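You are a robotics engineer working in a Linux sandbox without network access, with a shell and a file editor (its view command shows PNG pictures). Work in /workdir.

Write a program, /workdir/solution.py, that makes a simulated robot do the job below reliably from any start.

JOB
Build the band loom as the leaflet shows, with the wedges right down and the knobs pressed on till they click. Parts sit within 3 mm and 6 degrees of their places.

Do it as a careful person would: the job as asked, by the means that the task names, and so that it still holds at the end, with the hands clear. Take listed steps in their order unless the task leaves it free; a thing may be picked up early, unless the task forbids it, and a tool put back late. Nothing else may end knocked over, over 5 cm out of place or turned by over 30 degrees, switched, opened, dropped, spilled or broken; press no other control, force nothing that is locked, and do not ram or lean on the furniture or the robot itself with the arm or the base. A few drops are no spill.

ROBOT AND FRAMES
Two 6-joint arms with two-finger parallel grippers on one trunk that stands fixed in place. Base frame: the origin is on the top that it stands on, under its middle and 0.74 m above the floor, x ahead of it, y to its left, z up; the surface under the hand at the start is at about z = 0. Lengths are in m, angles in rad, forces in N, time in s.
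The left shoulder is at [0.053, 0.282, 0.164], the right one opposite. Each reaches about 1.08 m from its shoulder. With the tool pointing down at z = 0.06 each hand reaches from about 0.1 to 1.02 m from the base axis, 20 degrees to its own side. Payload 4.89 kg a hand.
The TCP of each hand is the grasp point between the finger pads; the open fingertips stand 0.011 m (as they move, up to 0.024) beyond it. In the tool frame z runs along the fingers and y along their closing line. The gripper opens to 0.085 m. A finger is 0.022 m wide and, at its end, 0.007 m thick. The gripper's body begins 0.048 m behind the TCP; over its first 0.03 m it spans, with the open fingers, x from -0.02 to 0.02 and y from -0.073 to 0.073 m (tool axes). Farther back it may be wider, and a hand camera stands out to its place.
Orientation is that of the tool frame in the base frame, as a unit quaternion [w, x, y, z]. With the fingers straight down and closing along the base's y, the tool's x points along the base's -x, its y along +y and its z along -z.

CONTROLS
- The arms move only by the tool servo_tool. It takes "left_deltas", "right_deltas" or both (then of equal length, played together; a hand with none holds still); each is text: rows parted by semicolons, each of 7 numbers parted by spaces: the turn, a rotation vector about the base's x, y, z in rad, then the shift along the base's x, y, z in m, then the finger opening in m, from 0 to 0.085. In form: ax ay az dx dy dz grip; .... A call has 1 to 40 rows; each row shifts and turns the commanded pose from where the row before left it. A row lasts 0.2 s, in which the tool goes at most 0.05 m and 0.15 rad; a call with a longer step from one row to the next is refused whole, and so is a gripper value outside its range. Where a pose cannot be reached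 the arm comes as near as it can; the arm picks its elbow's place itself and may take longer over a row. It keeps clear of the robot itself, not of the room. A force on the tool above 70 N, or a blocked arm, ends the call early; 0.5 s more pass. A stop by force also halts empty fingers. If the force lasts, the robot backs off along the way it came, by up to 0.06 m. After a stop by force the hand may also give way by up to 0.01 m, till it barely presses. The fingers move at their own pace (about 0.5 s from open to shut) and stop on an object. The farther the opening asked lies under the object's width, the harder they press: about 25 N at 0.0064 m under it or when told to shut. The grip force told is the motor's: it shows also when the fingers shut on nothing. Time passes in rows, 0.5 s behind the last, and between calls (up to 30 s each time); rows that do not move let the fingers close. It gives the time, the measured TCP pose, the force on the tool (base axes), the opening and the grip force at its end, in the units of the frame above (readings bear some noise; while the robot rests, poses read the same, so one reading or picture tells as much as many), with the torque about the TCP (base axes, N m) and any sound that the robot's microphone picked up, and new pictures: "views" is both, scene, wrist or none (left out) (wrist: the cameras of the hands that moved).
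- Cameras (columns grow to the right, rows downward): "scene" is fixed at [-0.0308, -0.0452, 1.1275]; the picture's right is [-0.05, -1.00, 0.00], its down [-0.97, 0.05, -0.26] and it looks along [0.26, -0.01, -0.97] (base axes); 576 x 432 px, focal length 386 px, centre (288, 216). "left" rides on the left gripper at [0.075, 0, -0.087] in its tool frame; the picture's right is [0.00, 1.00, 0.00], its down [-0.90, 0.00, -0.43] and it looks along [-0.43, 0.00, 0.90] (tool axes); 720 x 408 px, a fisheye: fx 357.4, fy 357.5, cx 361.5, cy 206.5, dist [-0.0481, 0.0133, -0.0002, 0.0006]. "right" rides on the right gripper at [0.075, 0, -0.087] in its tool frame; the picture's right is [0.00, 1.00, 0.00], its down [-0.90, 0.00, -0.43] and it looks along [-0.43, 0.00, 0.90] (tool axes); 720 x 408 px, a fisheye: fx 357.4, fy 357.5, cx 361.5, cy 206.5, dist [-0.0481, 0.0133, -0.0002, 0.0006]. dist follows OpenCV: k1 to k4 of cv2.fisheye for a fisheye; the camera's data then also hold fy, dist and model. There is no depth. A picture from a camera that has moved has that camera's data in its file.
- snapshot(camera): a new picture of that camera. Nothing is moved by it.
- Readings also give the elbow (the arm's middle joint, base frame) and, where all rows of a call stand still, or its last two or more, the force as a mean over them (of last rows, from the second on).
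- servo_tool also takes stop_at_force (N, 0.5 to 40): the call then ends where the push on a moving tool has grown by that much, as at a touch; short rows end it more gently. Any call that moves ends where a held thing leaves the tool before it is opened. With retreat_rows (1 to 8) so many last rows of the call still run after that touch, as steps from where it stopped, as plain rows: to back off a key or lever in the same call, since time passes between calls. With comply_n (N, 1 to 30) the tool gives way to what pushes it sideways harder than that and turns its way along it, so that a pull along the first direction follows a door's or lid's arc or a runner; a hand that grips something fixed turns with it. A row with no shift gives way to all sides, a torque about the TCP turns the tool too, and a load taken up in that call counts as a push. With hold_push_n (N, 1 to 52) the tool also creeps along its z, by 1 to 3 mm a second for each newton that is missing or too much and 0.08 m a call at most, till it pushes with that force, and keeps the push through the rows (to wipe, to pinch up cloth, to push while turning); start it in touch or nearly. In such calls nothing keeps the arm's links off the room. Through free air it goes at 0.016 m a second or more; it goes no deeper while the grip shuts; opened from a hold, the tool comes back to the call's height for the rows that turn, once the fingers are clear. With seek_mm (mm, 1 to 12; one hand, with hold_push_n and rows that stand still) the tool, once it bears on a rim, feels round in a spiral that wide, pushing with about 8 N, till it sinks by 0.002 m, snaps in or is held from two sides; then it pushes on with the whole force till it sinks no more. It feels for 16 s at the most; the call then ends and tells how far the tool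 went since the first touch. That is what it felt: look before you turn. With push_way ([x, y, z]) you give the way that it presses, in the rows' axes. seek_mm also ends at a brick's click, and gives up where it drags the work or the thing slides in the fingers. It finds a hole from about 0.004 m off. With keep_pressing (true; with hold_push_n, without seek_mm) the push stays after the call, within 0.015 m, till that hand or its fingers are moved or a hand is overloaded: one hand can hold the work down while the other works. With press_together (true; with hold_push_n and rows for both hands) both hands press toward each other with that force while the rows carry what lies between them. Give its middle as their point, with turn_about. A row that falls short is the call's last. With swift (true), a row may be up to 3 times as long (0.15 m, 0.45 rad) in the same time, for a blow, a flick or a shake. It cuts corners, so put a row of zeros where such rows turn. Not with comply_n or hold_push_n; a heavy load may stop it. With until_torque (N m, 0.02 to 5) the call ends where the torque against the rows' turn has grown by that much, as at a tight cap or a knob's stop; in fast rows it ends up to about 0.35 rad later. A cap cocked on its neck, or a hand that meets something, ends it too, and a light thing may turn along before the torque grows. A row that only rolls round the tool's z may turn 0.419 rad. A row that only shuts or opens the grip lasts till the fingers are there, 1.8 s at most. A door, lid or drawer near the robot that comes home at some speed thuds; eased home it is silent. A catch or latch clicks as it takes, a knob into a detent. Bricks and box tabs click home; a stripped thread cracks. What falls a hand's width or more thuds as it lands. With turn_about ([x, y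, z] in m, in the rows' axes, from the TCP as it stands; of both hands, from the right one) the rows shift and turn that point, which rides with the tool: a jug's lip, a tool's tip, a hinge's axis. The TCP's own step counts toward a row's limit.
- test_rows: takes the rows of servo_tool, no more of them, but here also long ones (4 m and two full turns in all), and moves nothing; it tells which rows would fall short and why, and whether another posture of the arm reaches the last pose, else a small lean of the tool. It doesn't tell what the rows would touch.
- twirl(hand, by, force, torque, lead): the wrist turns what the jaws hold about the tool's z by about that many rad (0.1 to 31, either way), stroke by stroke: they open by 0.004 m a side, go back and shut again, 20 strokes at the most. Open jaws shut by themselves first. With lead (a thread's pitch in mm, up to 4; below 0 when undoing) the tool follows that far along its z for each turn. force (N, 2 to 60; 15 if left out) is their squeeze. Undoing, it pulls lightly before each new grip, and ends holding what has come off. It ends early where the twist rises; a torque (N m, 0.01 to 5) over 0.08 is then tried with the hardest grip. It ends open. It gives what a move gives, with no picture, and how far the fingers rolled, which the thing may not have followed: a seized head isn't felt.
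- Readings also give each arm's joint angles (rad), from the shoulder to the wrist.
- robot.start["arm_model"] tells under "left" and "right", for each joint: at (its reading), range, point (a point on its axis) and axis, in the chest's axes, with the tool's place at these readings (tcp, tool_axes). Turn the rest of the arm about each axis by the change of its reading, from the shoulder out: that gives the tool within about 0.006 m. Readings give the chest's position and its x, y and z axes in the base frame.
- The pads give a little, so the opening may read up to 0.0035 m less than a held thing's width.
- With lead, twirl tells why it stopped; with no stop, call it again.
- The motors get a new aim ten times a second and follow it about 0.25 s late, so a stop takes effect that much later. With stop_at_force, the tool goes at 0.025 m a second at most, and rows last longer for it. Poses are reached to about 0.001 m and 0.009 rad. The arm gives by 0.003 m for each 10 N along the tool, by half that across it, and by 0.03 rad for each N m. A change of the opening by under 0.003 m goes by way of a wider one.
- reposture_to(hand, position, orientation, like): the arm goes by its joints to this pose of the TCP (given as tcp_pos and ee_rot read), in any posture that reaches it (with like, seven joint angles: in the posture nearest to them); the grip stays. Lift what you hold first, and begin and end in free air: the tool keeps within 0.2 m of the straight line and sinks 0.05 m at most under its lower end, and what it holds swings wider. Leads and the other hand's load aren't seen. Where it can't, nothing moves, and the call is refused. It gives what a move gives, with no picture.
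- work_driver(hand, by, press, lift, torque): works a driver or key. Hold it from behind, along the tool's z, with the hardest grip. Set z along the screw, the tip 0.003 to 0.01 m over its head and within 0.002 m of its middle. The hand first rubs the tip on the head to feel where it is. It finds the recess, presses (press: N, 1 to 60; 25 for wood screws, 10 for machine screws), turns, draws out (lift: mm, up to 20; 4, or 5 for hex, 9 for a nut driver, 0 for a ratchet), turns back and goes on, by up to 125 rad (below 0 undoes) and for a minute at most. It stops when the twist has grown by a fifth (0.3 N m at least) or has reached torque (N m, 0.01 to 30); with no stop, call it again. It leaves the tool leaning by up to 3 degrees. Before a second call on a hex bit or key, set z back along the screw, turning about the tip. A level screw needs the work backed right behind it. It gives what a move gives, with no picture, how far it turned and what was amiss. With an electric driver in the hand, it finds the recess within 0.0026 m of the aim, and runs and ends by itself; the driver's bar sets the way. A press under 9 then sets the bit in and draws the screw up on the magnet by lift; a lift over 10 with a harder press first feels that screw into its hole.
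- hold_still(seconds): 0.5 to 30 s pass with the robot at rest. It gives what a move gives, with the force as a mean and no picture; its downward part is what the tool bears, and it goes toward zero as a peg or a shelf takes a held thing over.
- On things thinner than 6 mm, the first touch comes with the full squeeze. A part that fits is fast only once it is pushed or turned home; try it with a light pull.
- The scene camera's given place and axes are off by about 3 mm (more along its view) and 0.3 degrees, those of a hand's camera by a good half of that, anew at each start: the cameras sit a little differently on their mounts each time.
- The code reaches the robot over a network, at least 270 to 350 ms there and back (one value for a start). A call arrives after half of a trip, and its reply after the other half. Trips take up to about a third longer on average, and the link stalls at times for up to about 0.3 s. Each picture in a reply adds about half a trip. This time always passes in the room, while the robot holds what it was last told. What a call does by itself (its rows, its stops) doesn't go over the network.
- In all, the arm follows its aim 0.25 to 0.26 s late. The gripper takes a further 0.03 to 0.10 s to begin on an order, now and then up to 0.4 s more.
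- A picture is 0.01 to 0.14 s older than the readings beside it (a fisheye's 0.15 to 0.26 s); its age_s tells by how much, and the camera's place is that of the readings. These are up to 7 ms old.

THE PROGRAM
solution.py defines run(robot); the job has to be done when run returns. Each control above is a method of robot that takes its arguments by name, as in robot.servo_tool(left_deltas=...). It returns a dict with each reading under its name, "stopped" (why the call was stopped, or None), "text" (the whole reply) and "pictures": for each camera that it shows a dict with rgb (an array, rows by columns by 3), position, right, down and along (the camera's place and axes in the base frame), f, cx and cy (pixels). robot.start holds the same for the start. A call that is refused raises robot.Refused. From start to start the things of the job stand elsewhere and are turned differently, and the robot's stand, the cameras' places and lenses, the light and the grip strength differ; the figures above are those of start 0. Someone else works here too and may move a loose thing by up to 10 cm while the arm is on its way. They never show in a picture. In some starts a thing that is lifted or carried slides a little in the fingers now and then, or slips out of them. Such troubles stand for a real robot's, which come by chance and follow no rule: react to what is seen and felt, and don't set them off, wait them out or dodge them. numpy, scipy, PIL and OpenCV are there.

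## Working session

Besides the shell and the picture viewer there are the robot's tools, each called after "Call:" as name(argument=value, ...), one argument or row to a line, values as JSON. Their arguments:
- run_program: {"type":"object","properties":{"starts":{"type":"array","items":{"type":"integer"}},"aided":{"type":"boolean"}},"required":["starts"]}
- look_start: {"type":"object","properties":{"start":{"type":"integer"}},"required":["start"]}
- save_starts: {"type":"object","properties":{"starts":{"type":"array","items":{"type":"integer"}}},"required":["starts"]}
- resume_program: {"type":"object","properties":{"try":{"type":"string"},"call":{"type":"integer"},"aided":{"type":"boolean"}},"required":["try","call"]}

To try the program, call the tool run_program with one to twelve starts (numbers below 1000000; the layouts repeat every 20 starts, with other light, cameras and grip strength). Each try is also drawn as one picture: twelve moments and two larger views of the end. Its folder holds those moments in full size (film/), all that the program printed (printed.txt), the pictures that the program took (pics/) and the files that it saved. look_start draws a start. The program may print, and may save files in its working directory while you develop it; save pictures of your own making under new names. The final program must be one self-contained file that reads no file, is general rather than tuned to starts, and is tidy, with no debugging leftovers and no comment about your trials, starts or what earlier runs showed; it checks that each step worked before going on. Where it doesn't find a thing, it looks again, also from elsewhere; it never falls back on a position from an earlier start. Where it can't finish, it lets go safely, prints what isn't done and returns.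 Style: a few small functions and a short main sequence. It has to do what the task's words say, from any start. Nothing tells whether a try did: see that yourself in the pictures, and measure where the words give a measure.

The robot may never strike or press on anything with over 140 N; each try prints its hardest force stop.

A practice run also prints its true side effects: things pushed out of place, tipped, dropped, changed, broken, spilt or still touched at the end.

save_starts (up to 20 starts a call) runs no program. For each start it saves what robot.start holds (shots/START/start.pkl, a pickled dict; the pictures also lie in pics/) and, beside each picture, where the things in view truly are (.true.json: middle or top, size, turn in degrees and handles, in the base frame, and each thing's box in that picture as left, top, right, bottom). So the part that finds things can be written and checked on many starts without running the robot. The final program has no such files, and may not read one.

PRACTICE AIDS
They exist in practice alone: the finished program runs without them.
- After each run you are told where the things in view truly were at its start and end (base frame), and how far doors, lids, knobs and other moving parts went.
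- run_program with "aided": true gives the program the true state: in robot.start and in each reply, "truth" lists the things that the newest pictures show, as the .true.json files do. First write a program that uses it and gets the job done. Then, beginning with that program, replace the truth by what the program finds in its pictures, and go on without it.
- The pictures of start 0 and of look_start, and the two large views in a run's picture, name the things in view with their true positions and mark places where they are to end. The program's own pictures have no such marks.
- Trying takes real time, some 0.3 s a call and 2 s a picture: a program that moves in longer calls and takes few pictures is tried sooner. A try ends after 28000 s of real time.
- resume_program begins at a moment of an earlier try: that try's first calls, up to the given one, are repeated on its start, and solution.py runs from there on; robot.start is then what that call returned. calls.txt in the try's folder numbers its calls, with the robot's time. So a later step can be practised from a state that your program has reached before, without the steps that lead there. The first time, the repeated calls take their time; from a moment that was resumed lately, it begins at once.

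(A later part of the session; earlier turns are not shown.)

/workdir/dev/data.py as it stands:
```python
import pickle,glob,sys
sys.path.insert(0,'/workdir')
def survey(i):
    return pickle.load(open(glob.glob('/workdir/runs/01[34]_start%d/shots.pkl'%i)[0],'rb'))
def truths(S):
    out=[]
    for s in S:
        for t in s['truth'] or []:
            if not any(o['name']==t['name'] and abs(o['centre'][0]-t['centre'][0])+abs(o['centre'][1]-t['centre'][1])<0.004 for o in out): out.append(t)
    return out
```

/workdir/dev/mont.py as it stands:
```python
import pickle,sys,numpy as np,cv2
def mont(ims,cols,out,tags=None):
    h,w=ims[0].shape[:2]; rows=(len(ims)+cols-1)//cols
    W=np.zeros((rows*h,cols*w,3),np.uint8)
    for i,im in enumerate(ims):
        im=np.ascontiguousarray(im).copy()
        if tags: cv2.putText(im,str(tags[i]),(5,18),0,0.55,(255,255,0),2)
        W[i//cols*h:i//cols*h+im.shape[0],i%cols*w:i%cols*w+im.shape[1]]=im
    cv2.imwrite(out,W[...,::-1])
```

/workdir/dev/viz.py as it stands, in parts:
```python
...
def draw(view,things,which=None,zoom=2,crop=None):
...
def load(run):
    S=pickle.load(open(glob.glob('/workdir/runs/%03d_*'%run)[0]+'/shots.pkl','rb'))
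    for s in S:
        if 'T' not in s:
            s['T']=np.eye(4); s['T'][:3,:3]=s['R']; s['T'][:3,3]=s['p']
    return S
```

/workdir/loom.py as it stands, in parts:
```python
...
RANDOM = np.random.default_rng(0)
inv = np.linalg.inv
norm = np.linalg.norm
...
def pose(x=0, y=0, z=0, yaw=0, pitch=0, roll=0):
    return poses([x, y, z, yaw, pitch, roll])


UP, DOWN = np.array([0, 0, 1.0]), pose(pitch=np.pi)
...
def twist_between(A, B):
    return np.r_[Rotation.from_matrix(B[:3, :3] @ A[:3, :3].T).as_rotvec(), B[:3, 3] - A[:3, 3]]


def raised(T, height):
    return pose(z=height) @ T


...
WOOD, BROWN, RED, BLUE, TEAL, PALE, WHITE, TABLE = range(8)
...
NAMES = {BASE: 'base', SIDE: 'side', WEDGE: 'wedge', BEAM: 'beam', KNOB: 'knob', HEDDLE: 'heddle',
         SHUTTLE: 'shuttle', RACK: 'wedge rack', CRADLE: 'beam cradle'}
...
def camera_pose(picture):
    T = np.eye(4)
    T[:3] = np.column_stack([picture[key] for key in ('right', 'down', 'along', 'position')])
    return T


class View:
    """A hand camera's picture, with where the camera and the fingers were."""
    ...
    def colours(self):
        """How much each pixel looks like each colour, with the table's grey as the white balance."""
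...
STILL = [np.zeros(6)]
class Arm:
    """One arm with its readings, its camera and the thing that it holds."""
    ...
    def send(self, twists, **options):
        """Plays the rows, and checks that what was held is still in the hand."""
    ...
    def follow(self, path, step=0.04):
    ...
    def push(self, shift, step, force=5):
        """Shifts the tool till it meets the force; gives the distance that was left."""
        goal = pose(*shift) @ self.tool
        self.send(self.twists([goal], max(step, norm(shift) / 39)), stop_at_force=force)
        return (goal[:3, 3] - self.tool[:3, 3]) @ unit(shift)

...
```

```bash
cd /workdir; cut -c1-150 runs/019_start0/log.txt | sed 's/  */ /g' | head -150
```

```text
[23] search base q0.45 n1844 at 288 -60 -1 err -2 -0 -0
[36] calibrate ['-6.2 0.0 2.4 | -0.0 -0.3 -2.5', '-1.6 1.8 1.5 | -0.8 -2.5 -0.4'] err -0 -1 -0
[36] fit#0 locate base v9,14,10,13 q0.62 n2116 d 0.1 -0.0 -0.2 / -0.1 0.1 -0.0 err -0 -1 -0
[36] search knob q0.63 n253 at 463 -138 8 err 0 -1 -0
[36] search knob q0.60 n424 at 441 6 8 err 0 -1 -0
[36] search shuttle q0.67 n345 at 269 -505 0 err -0 -1 -0
[36] search wedge q0.52 n121 at 308 199 6 err 0 -1 0
[36] search wedge q0.48 n59 at 259 193 6 err 1 -1 0
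[36] search wedge q0.46 n157 at 210 188 6 err 2 -0 0
[36] search wedge q0.54 n164 at 159 182 6 err -0 -0 0
[36] search side q0.62 n1234 at 296 103 -1 err 0 -1 -1
[36] search side q0.61 n1430 at 335 -230 -0 err 0 -1 -0
[36] search wedge rack q0.72 n363 at 229 228 -0 err 0 -0 -0
[36] search heddle q0.51 n379 at 225 260 8 err 0 -0 -0
[36] search beam q0.58 n533 at 326 -342 20 err -0 -1 0
[36] search beam q0.54 n657 at 326 -288 20 err -0 -1 0
[36] search beam cradle q0.73 n819 at 328 -342 0 err 1 -3 -0
[36] site 0 24 9
[36] PICK base left at 290 -61 -1 lean 0 t=125 cpu=47
[39] fit#1 pick base v15 q0.65 n274 d -0.3 -0.0 -0.1 / -0.1 0.0 -0.2 err -0 -1 -1
[41] push 40 left -0.3 f -0.9 0.1 -0.3
[42] grip 0 -> 29.7
[44] grip 46 -> 45.5
[46] fit#2 make_r base v16 q0.54 n273 d 0.8 0.0 -0.2 / -0.0 -0.0 -0.0 err 0 -1 0
[46] PICK side left at 296 103 -1 lean 0 t=180 cpu=48
[48] fit#3 pick side v17 q0.66 n240 d -0.1 -0.2 0.1 / 0.1 0.0 -0.0 err 0 -1 -0
[50] push 40 left -0.6 f -0.6 1.2 0.3
[51] grip 0 -> 14.0
[52] insert -72 0 0
[53] fit#4 hand side v18 q0.60 n110 d 0.1 -0.5 0.6 / -0.3 -0.0 0.1 err 0 -0 -1
[53] fit#5 loom_f base v18 q0.59 n483 d -0.5 0.1 -0.0 / 0.0 0.0 0.2 err 0 -0 0
[57] settle 4.2 -0.6 -3.1 0.7 -0.1 0.1
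[58] push 44 left 1.0 f 0.2 0.1 -1.3
[59] grip 36 -> 36.7
[61] fit#6 mount base v19 q0.63 n454 d 2.0 -0.8 -0.3 / 0.0 0.0 0.6 err 0 -1 0
[61] fit#7 sits side v19 q0.61 n184 d -0.2 -0.3 -0.4 / 0.2 0.5 -0.1 err -0 -1 0
[61] sits side True 1.1 1.0
[61] PICK side right at 335 -230 -0 lean 0 t=210 cpu=51
[64] fit#8 pick side v20 q0.68 n245 d -0.3 -0.4 0.0 / 0.1 -0.1 -0.2 err -0 -2 -0
[66] push 40 left 0.8 f -0.1 0.9 0.1
[67] grip 0 -> 13.8
[68] insert 72 0 0
[69] fit#9 hand side v21 q0.41 n113 d 0.3 -0.8 -0.9 / -0.2 -1.6 0.4 err 1 -1 0
[69] fit#10 loom_f base v21 q0.61 n381 d 0.4 -0.5 0.0 / -0.0 -0.0 -0.0 err -0 -1 0
[73] settle -2.9 5.0 -3.6 0.5 -0.2 0.2
[74] push 44 left 0.8 f -0.3 -1.1 -0.2
[75] grip 36 -> 36.9
[77] fit#11 mount base v22 q0.63 n309 d -1.2 -0.7 -0.0 / -0.0 -0.0 -0.4 err -1 -1 -0
[77] fit#12 sits side v22 q0.65 n198 d -0.6 -0.6 -0.2 / 0.3 0.8 -0.6 err -0 -2 0
[77] sits side True 0.7 0.6
[77] PICK wedge left at 308 199 6 lean 0 t=243 cpu=55
[80] fit#13 pick wedge v23 q0.67 n47 d -0.3 -0.1 -0.2 / 0.2 -0.1 -1.1 err 0 -1 -0
[82] push 40 left 0.6 f -0.3 -0.5 1.0
[83] grip 0 -> 8.0
[84] insert -84 34 10
[85] fit#14 hand wedge v24 q0.44 n42 d -0.1 -0.8 0.1 / -0.5 -0.2 0.1 err 1 -1 0
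[85] fit#15 loom_f base v24 q0.61 n315 d -0.3 0.6 -0.0 / 0.0 0.0 0.0 err -0 -1 -0
[89] settle 1.6 -4.1 -4.9 -0.2 0.1 -0.7
[90] push 26 left 1.6 f -1.1 0.2 2.9
[91] grip 28 -> 28.0
[93] fit#16 mount base v25 q0.58 n316 d 0.1 -0.1 -0.2 / -0.0 -0.0 -0.1 err -0 -1 -0
[93] fit#17 sits wedge v25 q0.59 n41 d -0.8 0.2 -0.2 / 0.6 -0.3 -0.3 err -1 -1 1
[93] sits wedge True 1.5 0.5
[93] PICK wedge left at 259 193 6 lean 0 t=277 cpu=58
[95] fit#18 pick wedge v26 q0.56 n57 d 0.8 1.1 -0.1 / 0.2 0.4 -8.6 err 0 -1 -0
[97] push 40 left 0.4 f -0.7 -0.5 -0.4
[98] grip 0 -> 8.0
[99] insert -84 -34 10
[100] fit#19 hand wedge v27 q0.55 n40 d 2.0 0.5 -1.1 / 0.3 -3.0 -0.1 err -2 -1 -1
[100] fit#20 loom_f base v27 q0.55 n307 d -0.1 -0.4 0.0 / 0.0 0.0 0.1 err -1 -1 -0
[104] settle 1.2 -7.6 -1.2 1.0 0.0 -0.0
[105] push 26 left 1.1 f 0.1 0.1 2.4
[106] grip 28 -> 28.0
[108] fit#21 mount base v28 q0.62 n296 d -0.3 1.2 0.1 / -0.0 -0.0 -0.5 err 0 -1 -0
[108] fit#22 sits wedge v28 q0.48 n27 d -1.6 -0.1 -0.7 / -0.0 -1.1 0.0 err -2 -0 -1
[108] sits wedge True 1.5 1.4
[108] PICK wedge left at 210 188 6 lean 0 t=309 cpu=60
[110] fit#23 pick wedge v29 q0.59 n57 d -1.4 -1.3 -0.1 / -0.2 -0.5 -10.6 err 1 -1 -0
[112] push 40 left 0.2 f -0.8 0.5 0.7
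[113] grip 0 -> 7.8
[114] insert 84 -34 10
[115] fit#24 hand wedge v30 q0.41 n39 d -0.3 -0.6 0.2 / -0.4 0.2 -0.0 err 1 -0 -0
[115] fit#25 loom_f base v30 q0.60 n316 d -0.1 0.1 -0.0 / 0.0 0.0 0.2 err 1 -1 -0
[119] settle -5.6 1.2 -3.6 0.0 -0.2 -0.2
[120] push 26 left 1.1 f -0.2 -1.5 2.6
[121] grip 28 -> 28.1
[123] fit#26 mount base v31 q0.60 n315 d -0.0 -0.4 0.1 / -0.0 -0.0 -0.1 err 0 -1 -0
[123] fit#27 sits wedge v31 q0.69 n40 d -0.4 0.2 0.1 / 0.2 -0.5 -0.5 err 0 -0 0
[123] sits wedge True 0.9 0.6
[123] PICK wedge left at 159 182 6 lean 0 t=339 cpu=62
[125] fit#28 pick wedge v32 q0.66 n46 d 0.2 1.3 -0.1 / 0.1 0.1 -0.8 err -0 -1 -0
[127] push 40 left 0.5 f 0.3 -0.2 -0.6
[128] grip 0 -> 8.1
[129] insert 84 34 10
[130] fit#29 hand wedge v33 q0.43 n42 d 0.1 0.1 -0.5 / 0.0 -0.8 -0.0 err -0 -0 -0
[130] fit#30 loom_f base v33 q0.57 n200 d 0.3 0.0 0.0 / 0.0 0.0 0.1 err 0 -1 -0
[134] settle -0.4 6.5 1.4 -0.1 0.0 -0.6
[135] push 26 left 0.6 f -0.5 0.9 1.3
[136] grip 28 -> 28.0
[138] fit#31 mount base v34 q0.51 n230 d -0.0 0.7 0.1 / 0.0 0.0 0.3 err -0 -1 0
[138] fit#32 sits wedge v34 q0.52 n47 d -1.1 0.5 -0.0 / 0.0 -0.1 -0.4 err 1 -1 0
[138] sits wedge True 1.0 0.8
[138] PICK beam right at 326 -288 20 lean 0 t=368 cpu=64
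[142] fit#33 pick beam v35 q0.54 n196 d -0.2 0.3 -0.2 / -0.0 -0.4 -0.3 err 0 -1 0
[144] push 40 left 0.8 f 0.3 -0.3 -0.4
[145] grip 0 -> 21.5
[146] insert 0 92 52
[147] fit#34 hand beam v36 q0.59 n109 d -0.2 0.1 1.2 / 0.0 -0.7 0.1 err -0 -1 3
[147] fit#35 loom_f base v36 q0.58 n308 d 0.2 -1.0 0.0 / 0.0 0.0 0.3 err -1 -1 0
[147] fit#36 loom_f side v36 q0.61 n85 d 0.4 -0.6 -0.0 / -0.0 -0.0 0.1 err -1 -1 0
[147] fit#37 loom_f side v36 q0.69 n151 d 0.1 -1.0 0.0 / 0.0 -0.0 -0.4 err -0 -2 0
[151] settle 0.3 -2.6 4.6 0.7 -0.1 0.6
[152] ! stopped in row 14 (right hand): the force on the tool change []
[152] push 27 left 3.6 f 0.0 0.1 1.3
[153] grip 36 -> 36.4
[155] fit#38 mount base v37 q0.58 n335 d 0.3 0.4 0.2 / -0.0 -0.0 -0.2 err -1 -1 0
[155] fit#39 sits beam v37 q0.56 n221 d -0.1 0.4 -0.5 / -0.0 -2.4 -0.0 err 1 -0 2
[155] sits beam True 1.6 2.5
[155] PICK beam right at 326 -342 20 lean 0 t=409 cpu=67
[158] fit#40 pick beam v38 q0.50 n197 d 0.2 1.1 -0.1 / 0.0 0.5 -0.0 err -0 -1 0
[160] push 40 left 1.0 f -0.3 0.3 -0.7
[161] grip 0 -> 21.3
[162] insert 0 -92 52
[163] fit#41 hand beam v39 q0.49 n100 d 0.8 -0.2 0.4 / -0.1 -0.1 0.0 err -0 -1 1
[163] fit#42 loom_f base v39 q0.67 n241 d 0.1 0.5 -0.0 / -0.0 -0.0 -0.2 err -0 -1 0
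[163] fit#43 loom_f side v39 q0.62 n151 d -0.9 0.5 -0.0 / -0.0 -0.0 0.6 err -1 -1 0
[163] fit#44 loom_f side v39 q0.57 n50 d 0.1 0.9 -0.0 / -0.0 0.0 0.1 err 0 -2 1
[167] settle 6.5 -0.0 5.7 -1.0 0.5 0.2
[168] ! stopped in row 14 (right hand): the force on the tool change []
[168] push 27 left 2.7 f -0.4 -0.7 0.1
[169] grip 36 -> 36.4
[171] fit#45 mount base v40 q0.66 n297 d 0.0 -0.1 -0.0 / -0.0 -0.0 -0.0 err -0 -1 0
[171] fit#46 sits beam v40 q0.56 n216 d -0.7 0.2 -2.1 / -0.1 2.2 0.1 err -0 -0 -1
[171] sits beam True 0.9 2.3
[171] PICK knob right at 463 -138 8 lean 45 t=448 cpu=69
[173] fit#47 pick knob v41 q0.65 n116 d -0.0 0.1 -0.7 / 0.1 0.0 -0.0 err 1 -0 0
[175] push 40 left 1.1 f -0.7 0.5 -0.3
[176] grip 0 -> 39.8
[177] insert 93 92 52
[178] fit#48 hand knob v42 q0.72 n88 d 0.6 -0.1 -0.1 / -0.0 -0.1 -0.0 err -0 -1 0
[178] fit#49 loom_f base v42 q0.52 n302 d -0.5 -0.4 0.0 / 0.0 0.0 0.1 err -1 -1 0
[178] fit#50 loom_f side v42 q0.32 n28 d 0.5 -0.1 -0.0 / -0.0 -0.0 0.0 err -1 -0 0
[178] fit#51 loom_f side v42 q0.60 n313 d -0.5 0.1 -0.0 / -0.0 0.0 0.3 err -0 -1 1
[182] settle 0.7 0.4 -5.6 0.0 -0.2 -0.1
[183] push 21 left 0.5 f 0.1 -0.7 0.5
[184] grip 51 -> 51.8
[186] fit#52 mount base v43 q0.63 n277 d -0.4 -0.1 -0.0 / -0.0 -0.0 -0.1 err -1 -1 0
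[186] fit#53 sits knob v43 q0.61 n85 d -0.3 -0.6 0.4 / -0.1 0.3 -0.5 err 1 -1 1
[186] sits knob True 0.6 0.4
[188] push 50 left 0.5 f -0.2 0.1 -0.6
```

View /workdir/runs/019_start0/ground.png

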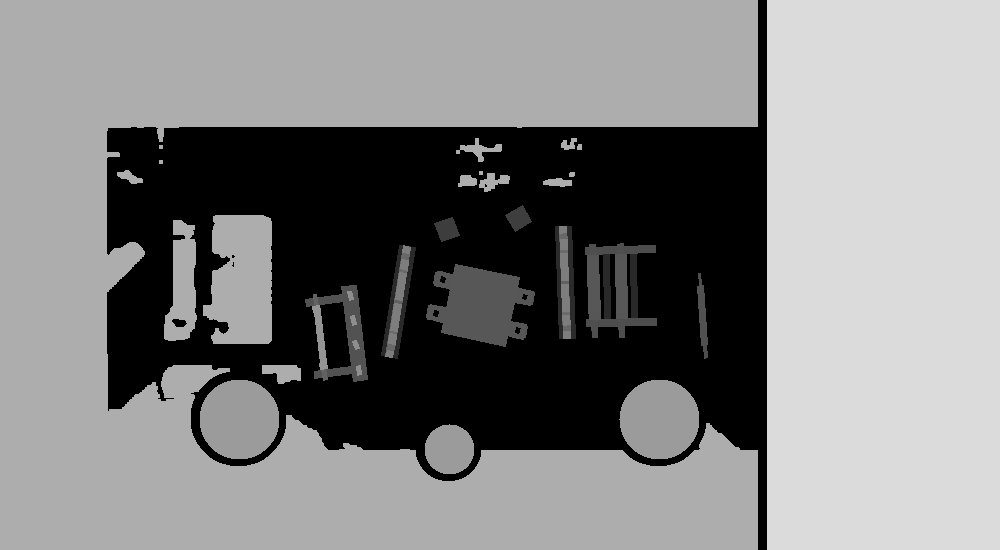

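```bash
cd /workdir; cut -c1-150 runs/019_start0/log.txt | sed 's/  */ /g' | sed -n '151,178p'; ls runs/019_start0/pics | wc -l; cat >> dev/viz.py <<'E'
import json,os
from PIL import Image
def rundir(run,start=None): return glob.glob('/workdir/runs/%03d_start%s'%(run,'*' if start is None else start))[0]
class Dump:
    def __init__(s,d):
        s.d=d; D=pickle.load(open(d+'/dump.pkl','rb')); s.V=D['views']; s.F=D['fits']
        s.files=[f for f in sorted(glob.glob(d+'/pics/*.png'),key=lambda f:int(os.path.basename(f).split('_')[0])) if not os.path.basename(f).startswith('000')]
        s.corr={}
        for f in s.F:
            for k,c in zip(f['views'],f['cams']): s.corr[s.V[k]['hand']]=inv(camera_pose(s.V[k]['pic']))@c
    def view(s,k):
        v=s.V[k]; p=dict(v['pic'],rgb=np.array(Image.open(s.files[k]).convert('RGB')))
        w=View(p,v['tool'],v['opening'],s.corr.get(v['hand'],np.eye(4))); w.truth=v['truth']; w.hand=v['hand']; return w
    def fit(s,k):
        f=s.F[k]; return SH[f['shape']],f['T'],[s.view(i) for i in f['views']],[(SH[n],T) for n,T in f['others']],f['freedom']
    def show(s,k,T=None,zoom=2,crop=(700,500)):
        sh,T0,V,O,fr=s.fit(k); T=s.F[k]['result'][0] if T is None else T
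        return [draw(v,[(sh,T)]+O,[0],zoom,crop) for v in V]
SH={n:s for s,n in NAMES.items()}
def save(ims,cols=2):
    while len(ims)%cols: ims.append(ims[0]*0)
    cv2.imwrite('/workdir/a.png',np.vstack([np.hstack(ims[k:k+cols]) for k in range(0,len(ims),cols)])[...,::-1])
E
rm -f a.png; cd dev; python3 - <<'E'
from viz import *
D=Dump(rundir(19)); print(len(D.V),len(D.files))
ims=[]
for k in (2,4,6,7):
    v=D.view(k); c=v.colours(); ims+=[v.picture['rgb'],(np.dstack([c[...,WHITE],c[...,TABLE],c[...,WHITE]*0])*255).astype(np.uint8)]
save([cv2.resize(i,None,fx=0.75,fy=0.75) for i in ims])
E
```

```text
[189] ! None ['heard: snap']
[189] grip 0 -> 30.0
[191] grip 58 -> 58.2
[192] ASIDE knob
[192] PICK knob right at 441 6 8 lean 44 t=501 cpu=73
[194] fit#54 pick knob v44 q0.59 n98 d -0.2 -0.4 -0.6 / 0.0 -0.1 0.0 err -0 -2 -0
[196] push 40 left 0.7 f 0.6 -0.2 0.5
[197] grip 0 -> 39.5
[199] ! stopped in row 3 (right hand): the force on the tool changed []
[199] push 12 left 10.7 f -0.6 0.2 1.2
[200] grip 51 -> 50.7
[201] PICK knob right at 503 56 29 lean 0 t=527 cpu=75
[203] fit#55 pick knob v45 q0.17 n117 d -1.2 5.8 -0.0 / -0.0 0.0 -2.3 err 8 31 21
[203] RECOVER the knob is not where it was
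[204] grip 51 -> 50.7
[211] fit#56 locate knob v47,48,46 q0.16 n267 d 5.2 8.7 0.2 / 0.0 0.1 0.7 err 10 25 21
[211] search knob q0.61 n339 at 501 25 8 err 0 -1 -0
[211] ASIDE knob
[211] PICK knob right at 501 25 8 lean 45 t=550 cpu=80
[214] fit#57 pick knob v49 q0.64 n116 d -0.2 -0.0 -0.8 / 0.1 0.1 -0.0 err 1 -2 0
[216] ! stopped in row 9 (right hand): the force on the tool changed []
[216] push 40 left 6.2 f 0.4 0.3 0.7
[216] RECOVER the fingers met something on their way to the knob
[217] grip 51 -> 50.9
[224] fit#58 locate knob v50,51,52 q0.63 n326 d 0.2 0.0 1.0 / 0.0 -0.0 0.1 err 0 -1 -0
[224] fit#59 locate beam v51,50,52 q0.50 n186 d -0.0 0.9 -0.0 / 0.1 0.1 1.2 err 0 -2 2
[224] ASIDE knob
[224] PICK knob right at 501 25 8 lean 45 t=590 cpu=84
144
69 69
```

View /workdir/a.png

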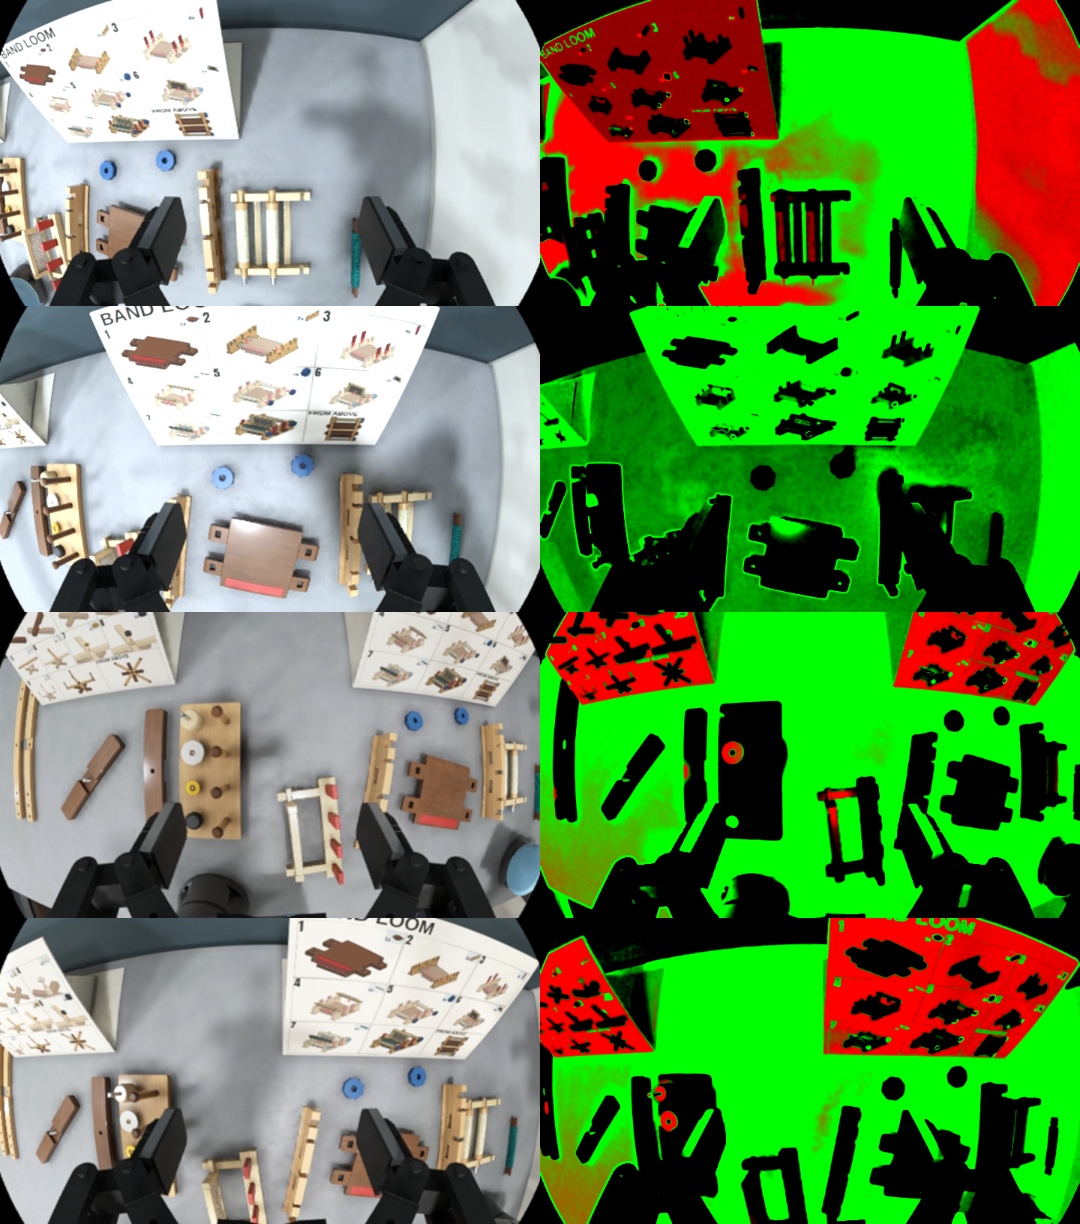

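```bash
cd /workdir
cp loom.py solution.py; cat >> solution.py <<'E'

def run(robot):
    f = open('log.txt', 'w')
    r = lambda v: '%4.1f/%3.1f' % (norm(v[:3]) * 1000, norm(v[3:5]) * 1000)
    arm = Arm(robot, 'right')
    for k in range(6):
        goal = pose(RANDOM.uniform(0.25, 0.42), RANDOM.uniform(-0.3, -0.05), 0.17, RANDOM.uniform(-1.5, 1.5)) @ DOWN
        for way in 'ABC':
            arm.follow([raised(pose(0.004, 0.003) @ goal @ pose(yaw=0.02), 0.01)])
            arm.follow([goal], 0.01); out = []
            for i in range(4):
                e = twist_between(arm.tool, goal); out.append(r(e))
                back = np.r_[0, 0, 0, 0, 0, 0.005]
                if way == 'A': arm.send([0.8 * e] + STILL)
                if way == 'B': arm.send([e + back, STILL[0], -back / 2, -back / 2] + STILL)
                if way == 'C':
                    w = np.r_[0.012, 0.012, 0.012, 0.001, 0.001, 0.004]
                    arm.send([e + w, STILL[0], -w / 2, -w / 2] + STILL)
            out.append(r(twist_between(arm.tool, goal)))
            arm.push(-0.01 * UP, 0.002, 6)
            print(k, way, ' '.join(out), '->', r(twist_between(arm.tool, goal)), np.round(twist_between(arm.tool, goal) * 1000, 1), file=f, flush=True)
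E
```

```text
(no output)
```

Call:
run_program(
  starts=[0],
  aided=true,
)

```text
start 0: the program ran to its end; ended at 215 s after 126 calls; force stops 0; side effects: none; picture: runs/020_start0/film.png
truly, at the start (base frame, m): loom base middle [0.29, -0.06, 0.016], turned -102.0 degrees; loom side middle [0.296, 0.104, 0.033], turned -99.0 degrees; loom side middle [0.335, -0.229, 0.033], turned -88.0 degrees; loom wedge middle [0.159, 0.182, 0.045], turned -83.0 degrees; loom wedge middle [0.208, 0.188, 0.045], turned -83.0 degrees; loom wedge middle [0.258, 0.194, 0.045], turned -83.0 degrees; loom wedge middle [0.308, 0.2, 0.045], turned -83.0 degrees; heddle middle [0.225, 0.26, 0.05], turned 7.0 degrees; loom beam middle [0.318, -0.287, 0.02], turned -89.0 degrees; loom beam middle [0.319, -0.342, 0.02], turned -89.0 degrees; stick shuttle middle [0.269, -0.504, 0.014], turned 4.0 degrees; beam knob middle [0.441, 0.007, 0.008], turned -9.0 degrees; beam knob middle [0.463, -0.137, 0.008], turned -81.0 degrees; loom leaflet middle [0.599, -0.07, 0.133], turned -90.0 degrees; beam holder middle [0.327, -0.339, 0.013], turned -89.0 degrees; yarn peg middle [0.43, 0.38, 0.058], turned -90.0 degrees
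truly, at the end (base frame, m): loom base middle [0.29, -0.06, 0.016], turned -102.0 degrees; loom side middle [0.296, 0.104, 0.033], turned -99.0 degrees; loom side middle [0.335, -0.229, 0.033], turned -88.0 degrees; loom wedge middle [0.159, 0.182, 0.045], turned -83.0 degrees; loom wedge middle [0.208, 0.188, 0.045], turned -83.0 degrees; loom wedge middle [0.258, 0.194, 0.045], turned -83.0 degrees; loom wedge middle [0.308, 0.2, 0.045], turned -83.0 degrees; heddle middle [0.225, 0.26, 0.05], turned 7.0 degrees; loom beam middle [0.318, -0.287, 0.02], turned -89.0 degrees; loom beam middle [0.319, -0.342, 0.02], turned -89.0 degrees; stick shuttle middle [0.269, -0.504, 0.014], turned 4.0 degrees; beam knob middle [0.441, 0.007, 0.008], turned -9.0 degrees; beam knob middle [0.463, -0.137, 0.008], turned -81.0 degrees; loom leaflet middle [0.599, -0.07, 0.133], turned -90.0 degrees; beam holder middle [0.327, -0.339, 0.013], turned -89.0 degrees; yarn peg middle [0.43, 0.38, 0.058], turned -90.0 degrees
```

```bash
cd /workdir; cat runs/020_start0/log.txt
```

```text
0 A  6.3/0.3  2.8/0.3  8.5/0.9  2.8/0.3  2.8/0.3 ->  2.8/0.1 [-2.  -0.2 -2.  -0.1 -0.  10.2]
0 B  8.2/0.4  7.5/1.3  4.9/0.4  4.9/0.7  6.0/0.5 ->  6.0/0.9 [ 4.3 -3.7 -2.   0.5 -0.7  9.8]
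0 C  7.5/0.3  3.5/0.3  3.5/0.6  2.8/0.3  8.2/0.4 ->  8.2/0.6 [ 3.7  4.3  6.  -0.3 -0.5 10.2]
1 A  3.4/1.2  3.4/0.4  3.4/0.4  9.4/0.4  9.4/0.6 ->  9.4/0.4 [-5.4 -6.2  4.4  0.4 -0.1 10.8]
1 B  4.4/0.2  4.9/0.3 10.0/0.1  4.9/0.4  4.9/0.6 ->  4.9/0.5 [ 1.8 -0.9  4.4 -0.4  0.3 10.6]
1 C  4.4/0.5  4.5/0.4  2.0/0.5  2.0/0.1  2.8/0.2 ->  2.8/0.3 [ 2.7  0.9 -0.1  0.2 -0.2  9.8]
2 A  2.1/0.7  2.1/0.7  2.1/0.4  2.1/0.4  7.2/0.8 ->  7.2/0.9 [-7.2  0.8 -0.7 -0.9 -0.  10.1]
2 B  8.5/0.4 10.2/0.3  8.0/0.2  6.0/0.1  4.5/0.2 ->  4.5/0.4 [ 3.6 -2.7 -0.7 -0.3 -0.2  9.7]
2 C  2.0/0.7  6.8/0.9  4.9/0.4  5.7/0.7  3.5/0.6 ->  3.5/0.2 [ 2.7 -0.9  2.   0.1  0.2  9.9]
3 A  2.0/0.6  4.0/0.5  8.3/0.7  4.0/0.4  7.2/0.3 ->  5.7/0.7 [-1.6 -5.4  0.8 -0.6  0.3 10.2]
3 B  3.2/1.1  5.8/1.0  5.8/0.4  8.0/0.1  8.1/0.8 ->  8.1/0.8 [ 3.4  6.4 -3.7  0.7 -0.4 10. ]
3 C  4.5/0.1  2.0/0.5  7.9/0.9  5.1/0.3  5.1/0.7 ->  5.1/0.4 [ 4.5  0.1  2.5 -0.3 -0.3  9.6]
4 A  4.6/0.8  4.6/0.4  5.2/0.5  5.2/0.6  5.2/0.6 ->  5.2/1.1 [ 3.2 -2.4 -3.4 -1.1 -0.4 10.7]
4 B  4.0/0.2  4.0/0.0  4.6/0.2  4.6/0.2  4.1/0.1 ->  4.1/0.1 [ 3.2 -2.4  1.  -0.1  0.  10.9]
4 C  8.9/0.2  6.3/0.3  6.9/0.7  6.4/0.9  7.4/1.1 ->  6.7/0.3 [-5.2 -3.6  2.2  0.   0.3  9.7]
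5 A  5.1/0.2  5.1/0.3  3.1/0.3  3.1/0.4  1.2/0.8 ->  5.1/0.8 [ 0.  -0.  -5.1 -0.6 -0.6 10. ]
5 B  1.2/0.2  1.2/0.1  1.2/0.5  1.2/0.6  1.2/0.5 ->  1.2/0.3 [ 0.  -0.   1.2  0.3  0.1 10.2]
5 C  1.2/0.8  8.1/0.4  5.1/0.3  8.6/0.6  3.1/0.3 ->  3.1/0.5 [-2.5  1.3 -1.3  0.5  0.  10.1]
```

```bash
cd /workdir/dev; rm -f ../a.png; python3 - <<'E'
from viz import *
D=Dump(rundir(19))
save([D.show(19,zoom=3,crop=(500,560))[0],D.show(34,crop=(500,560))[0],D.show(39,crop=(500,560))[0],D.show(9,crop=(500,560))[0],D.show(53,crop=(500,560))[0],D.show(46,crop=(500,560))[0]],3)
E
```

```text
(no output)
```

View /workdir/a.png

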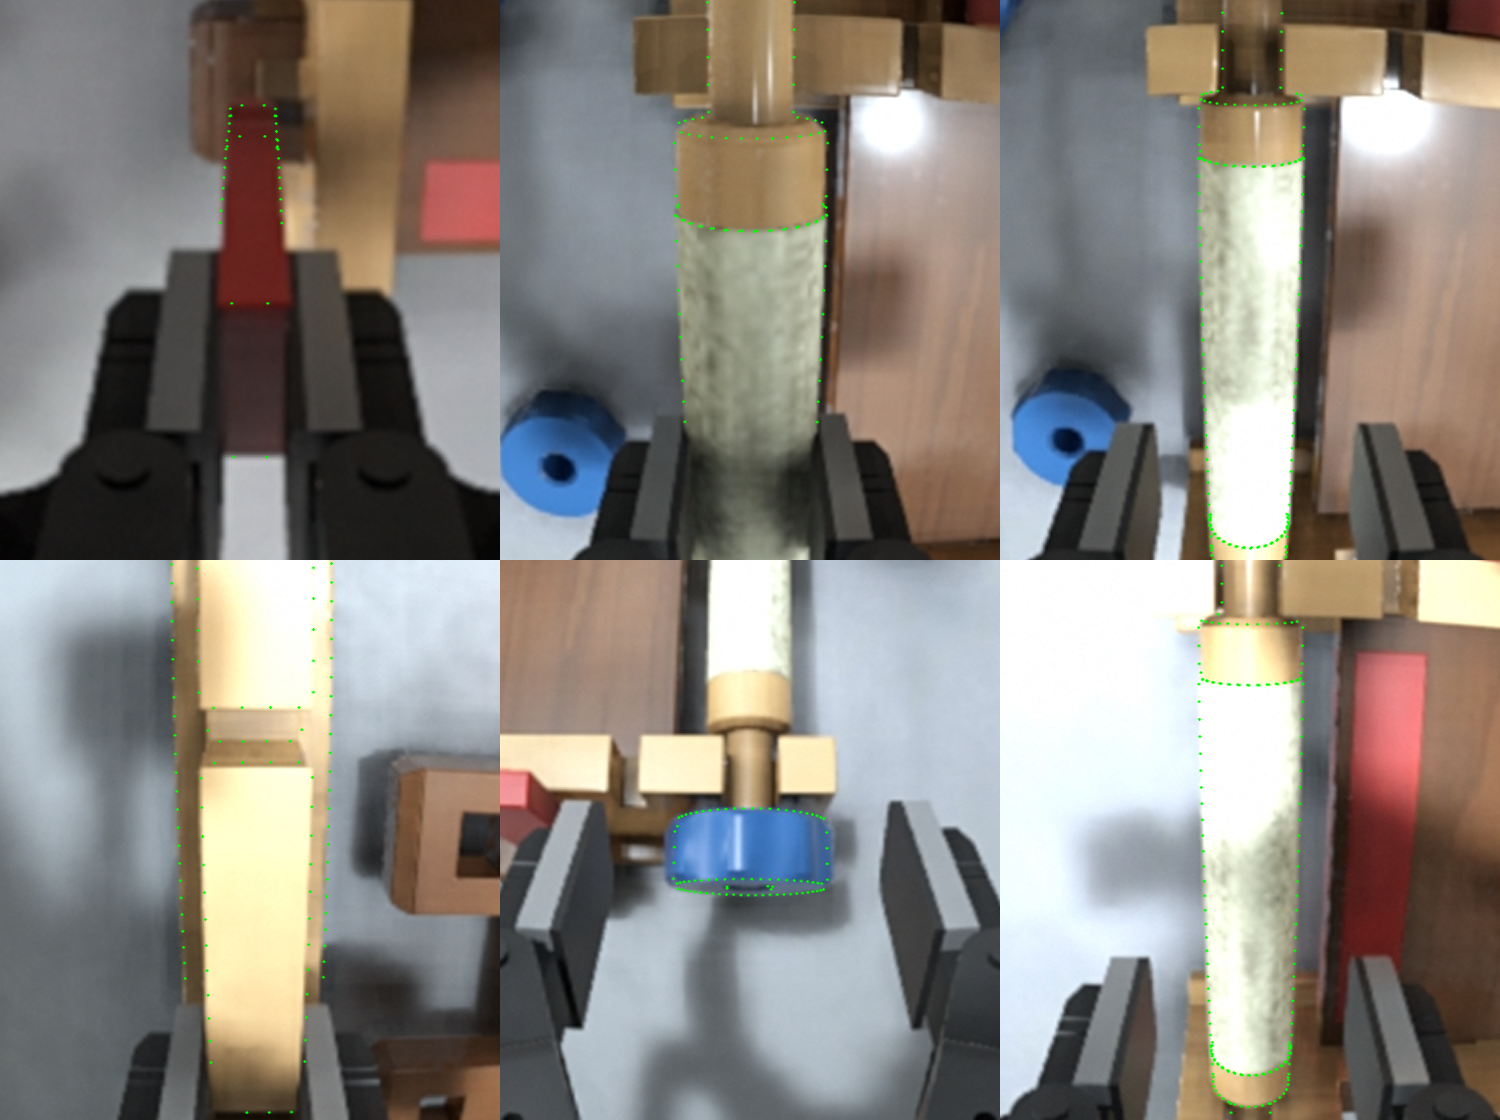

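```bash
cd /workdir && ls && wc -l src/*.py
```

```text
__pycache__
a.png
b.png
b0.png
b1.png
b2.png
dev
layouts.py
loom.py
m0.png
m1.png
o1.txt
o2.txt
pics
runs
shots
solution.py
src
start0
  109 src/a_geometry.py
  135 src/b_shapes.py
   84 src/c_view.py
   95 src/d_fit.py
  140 src/e_search.py
  134 src/f_reach.py
  138 src/g_plan.py
   81 src/h_arm.py
  187 src/i_bench.py
  223 src/j_job.py
 1326 total
```

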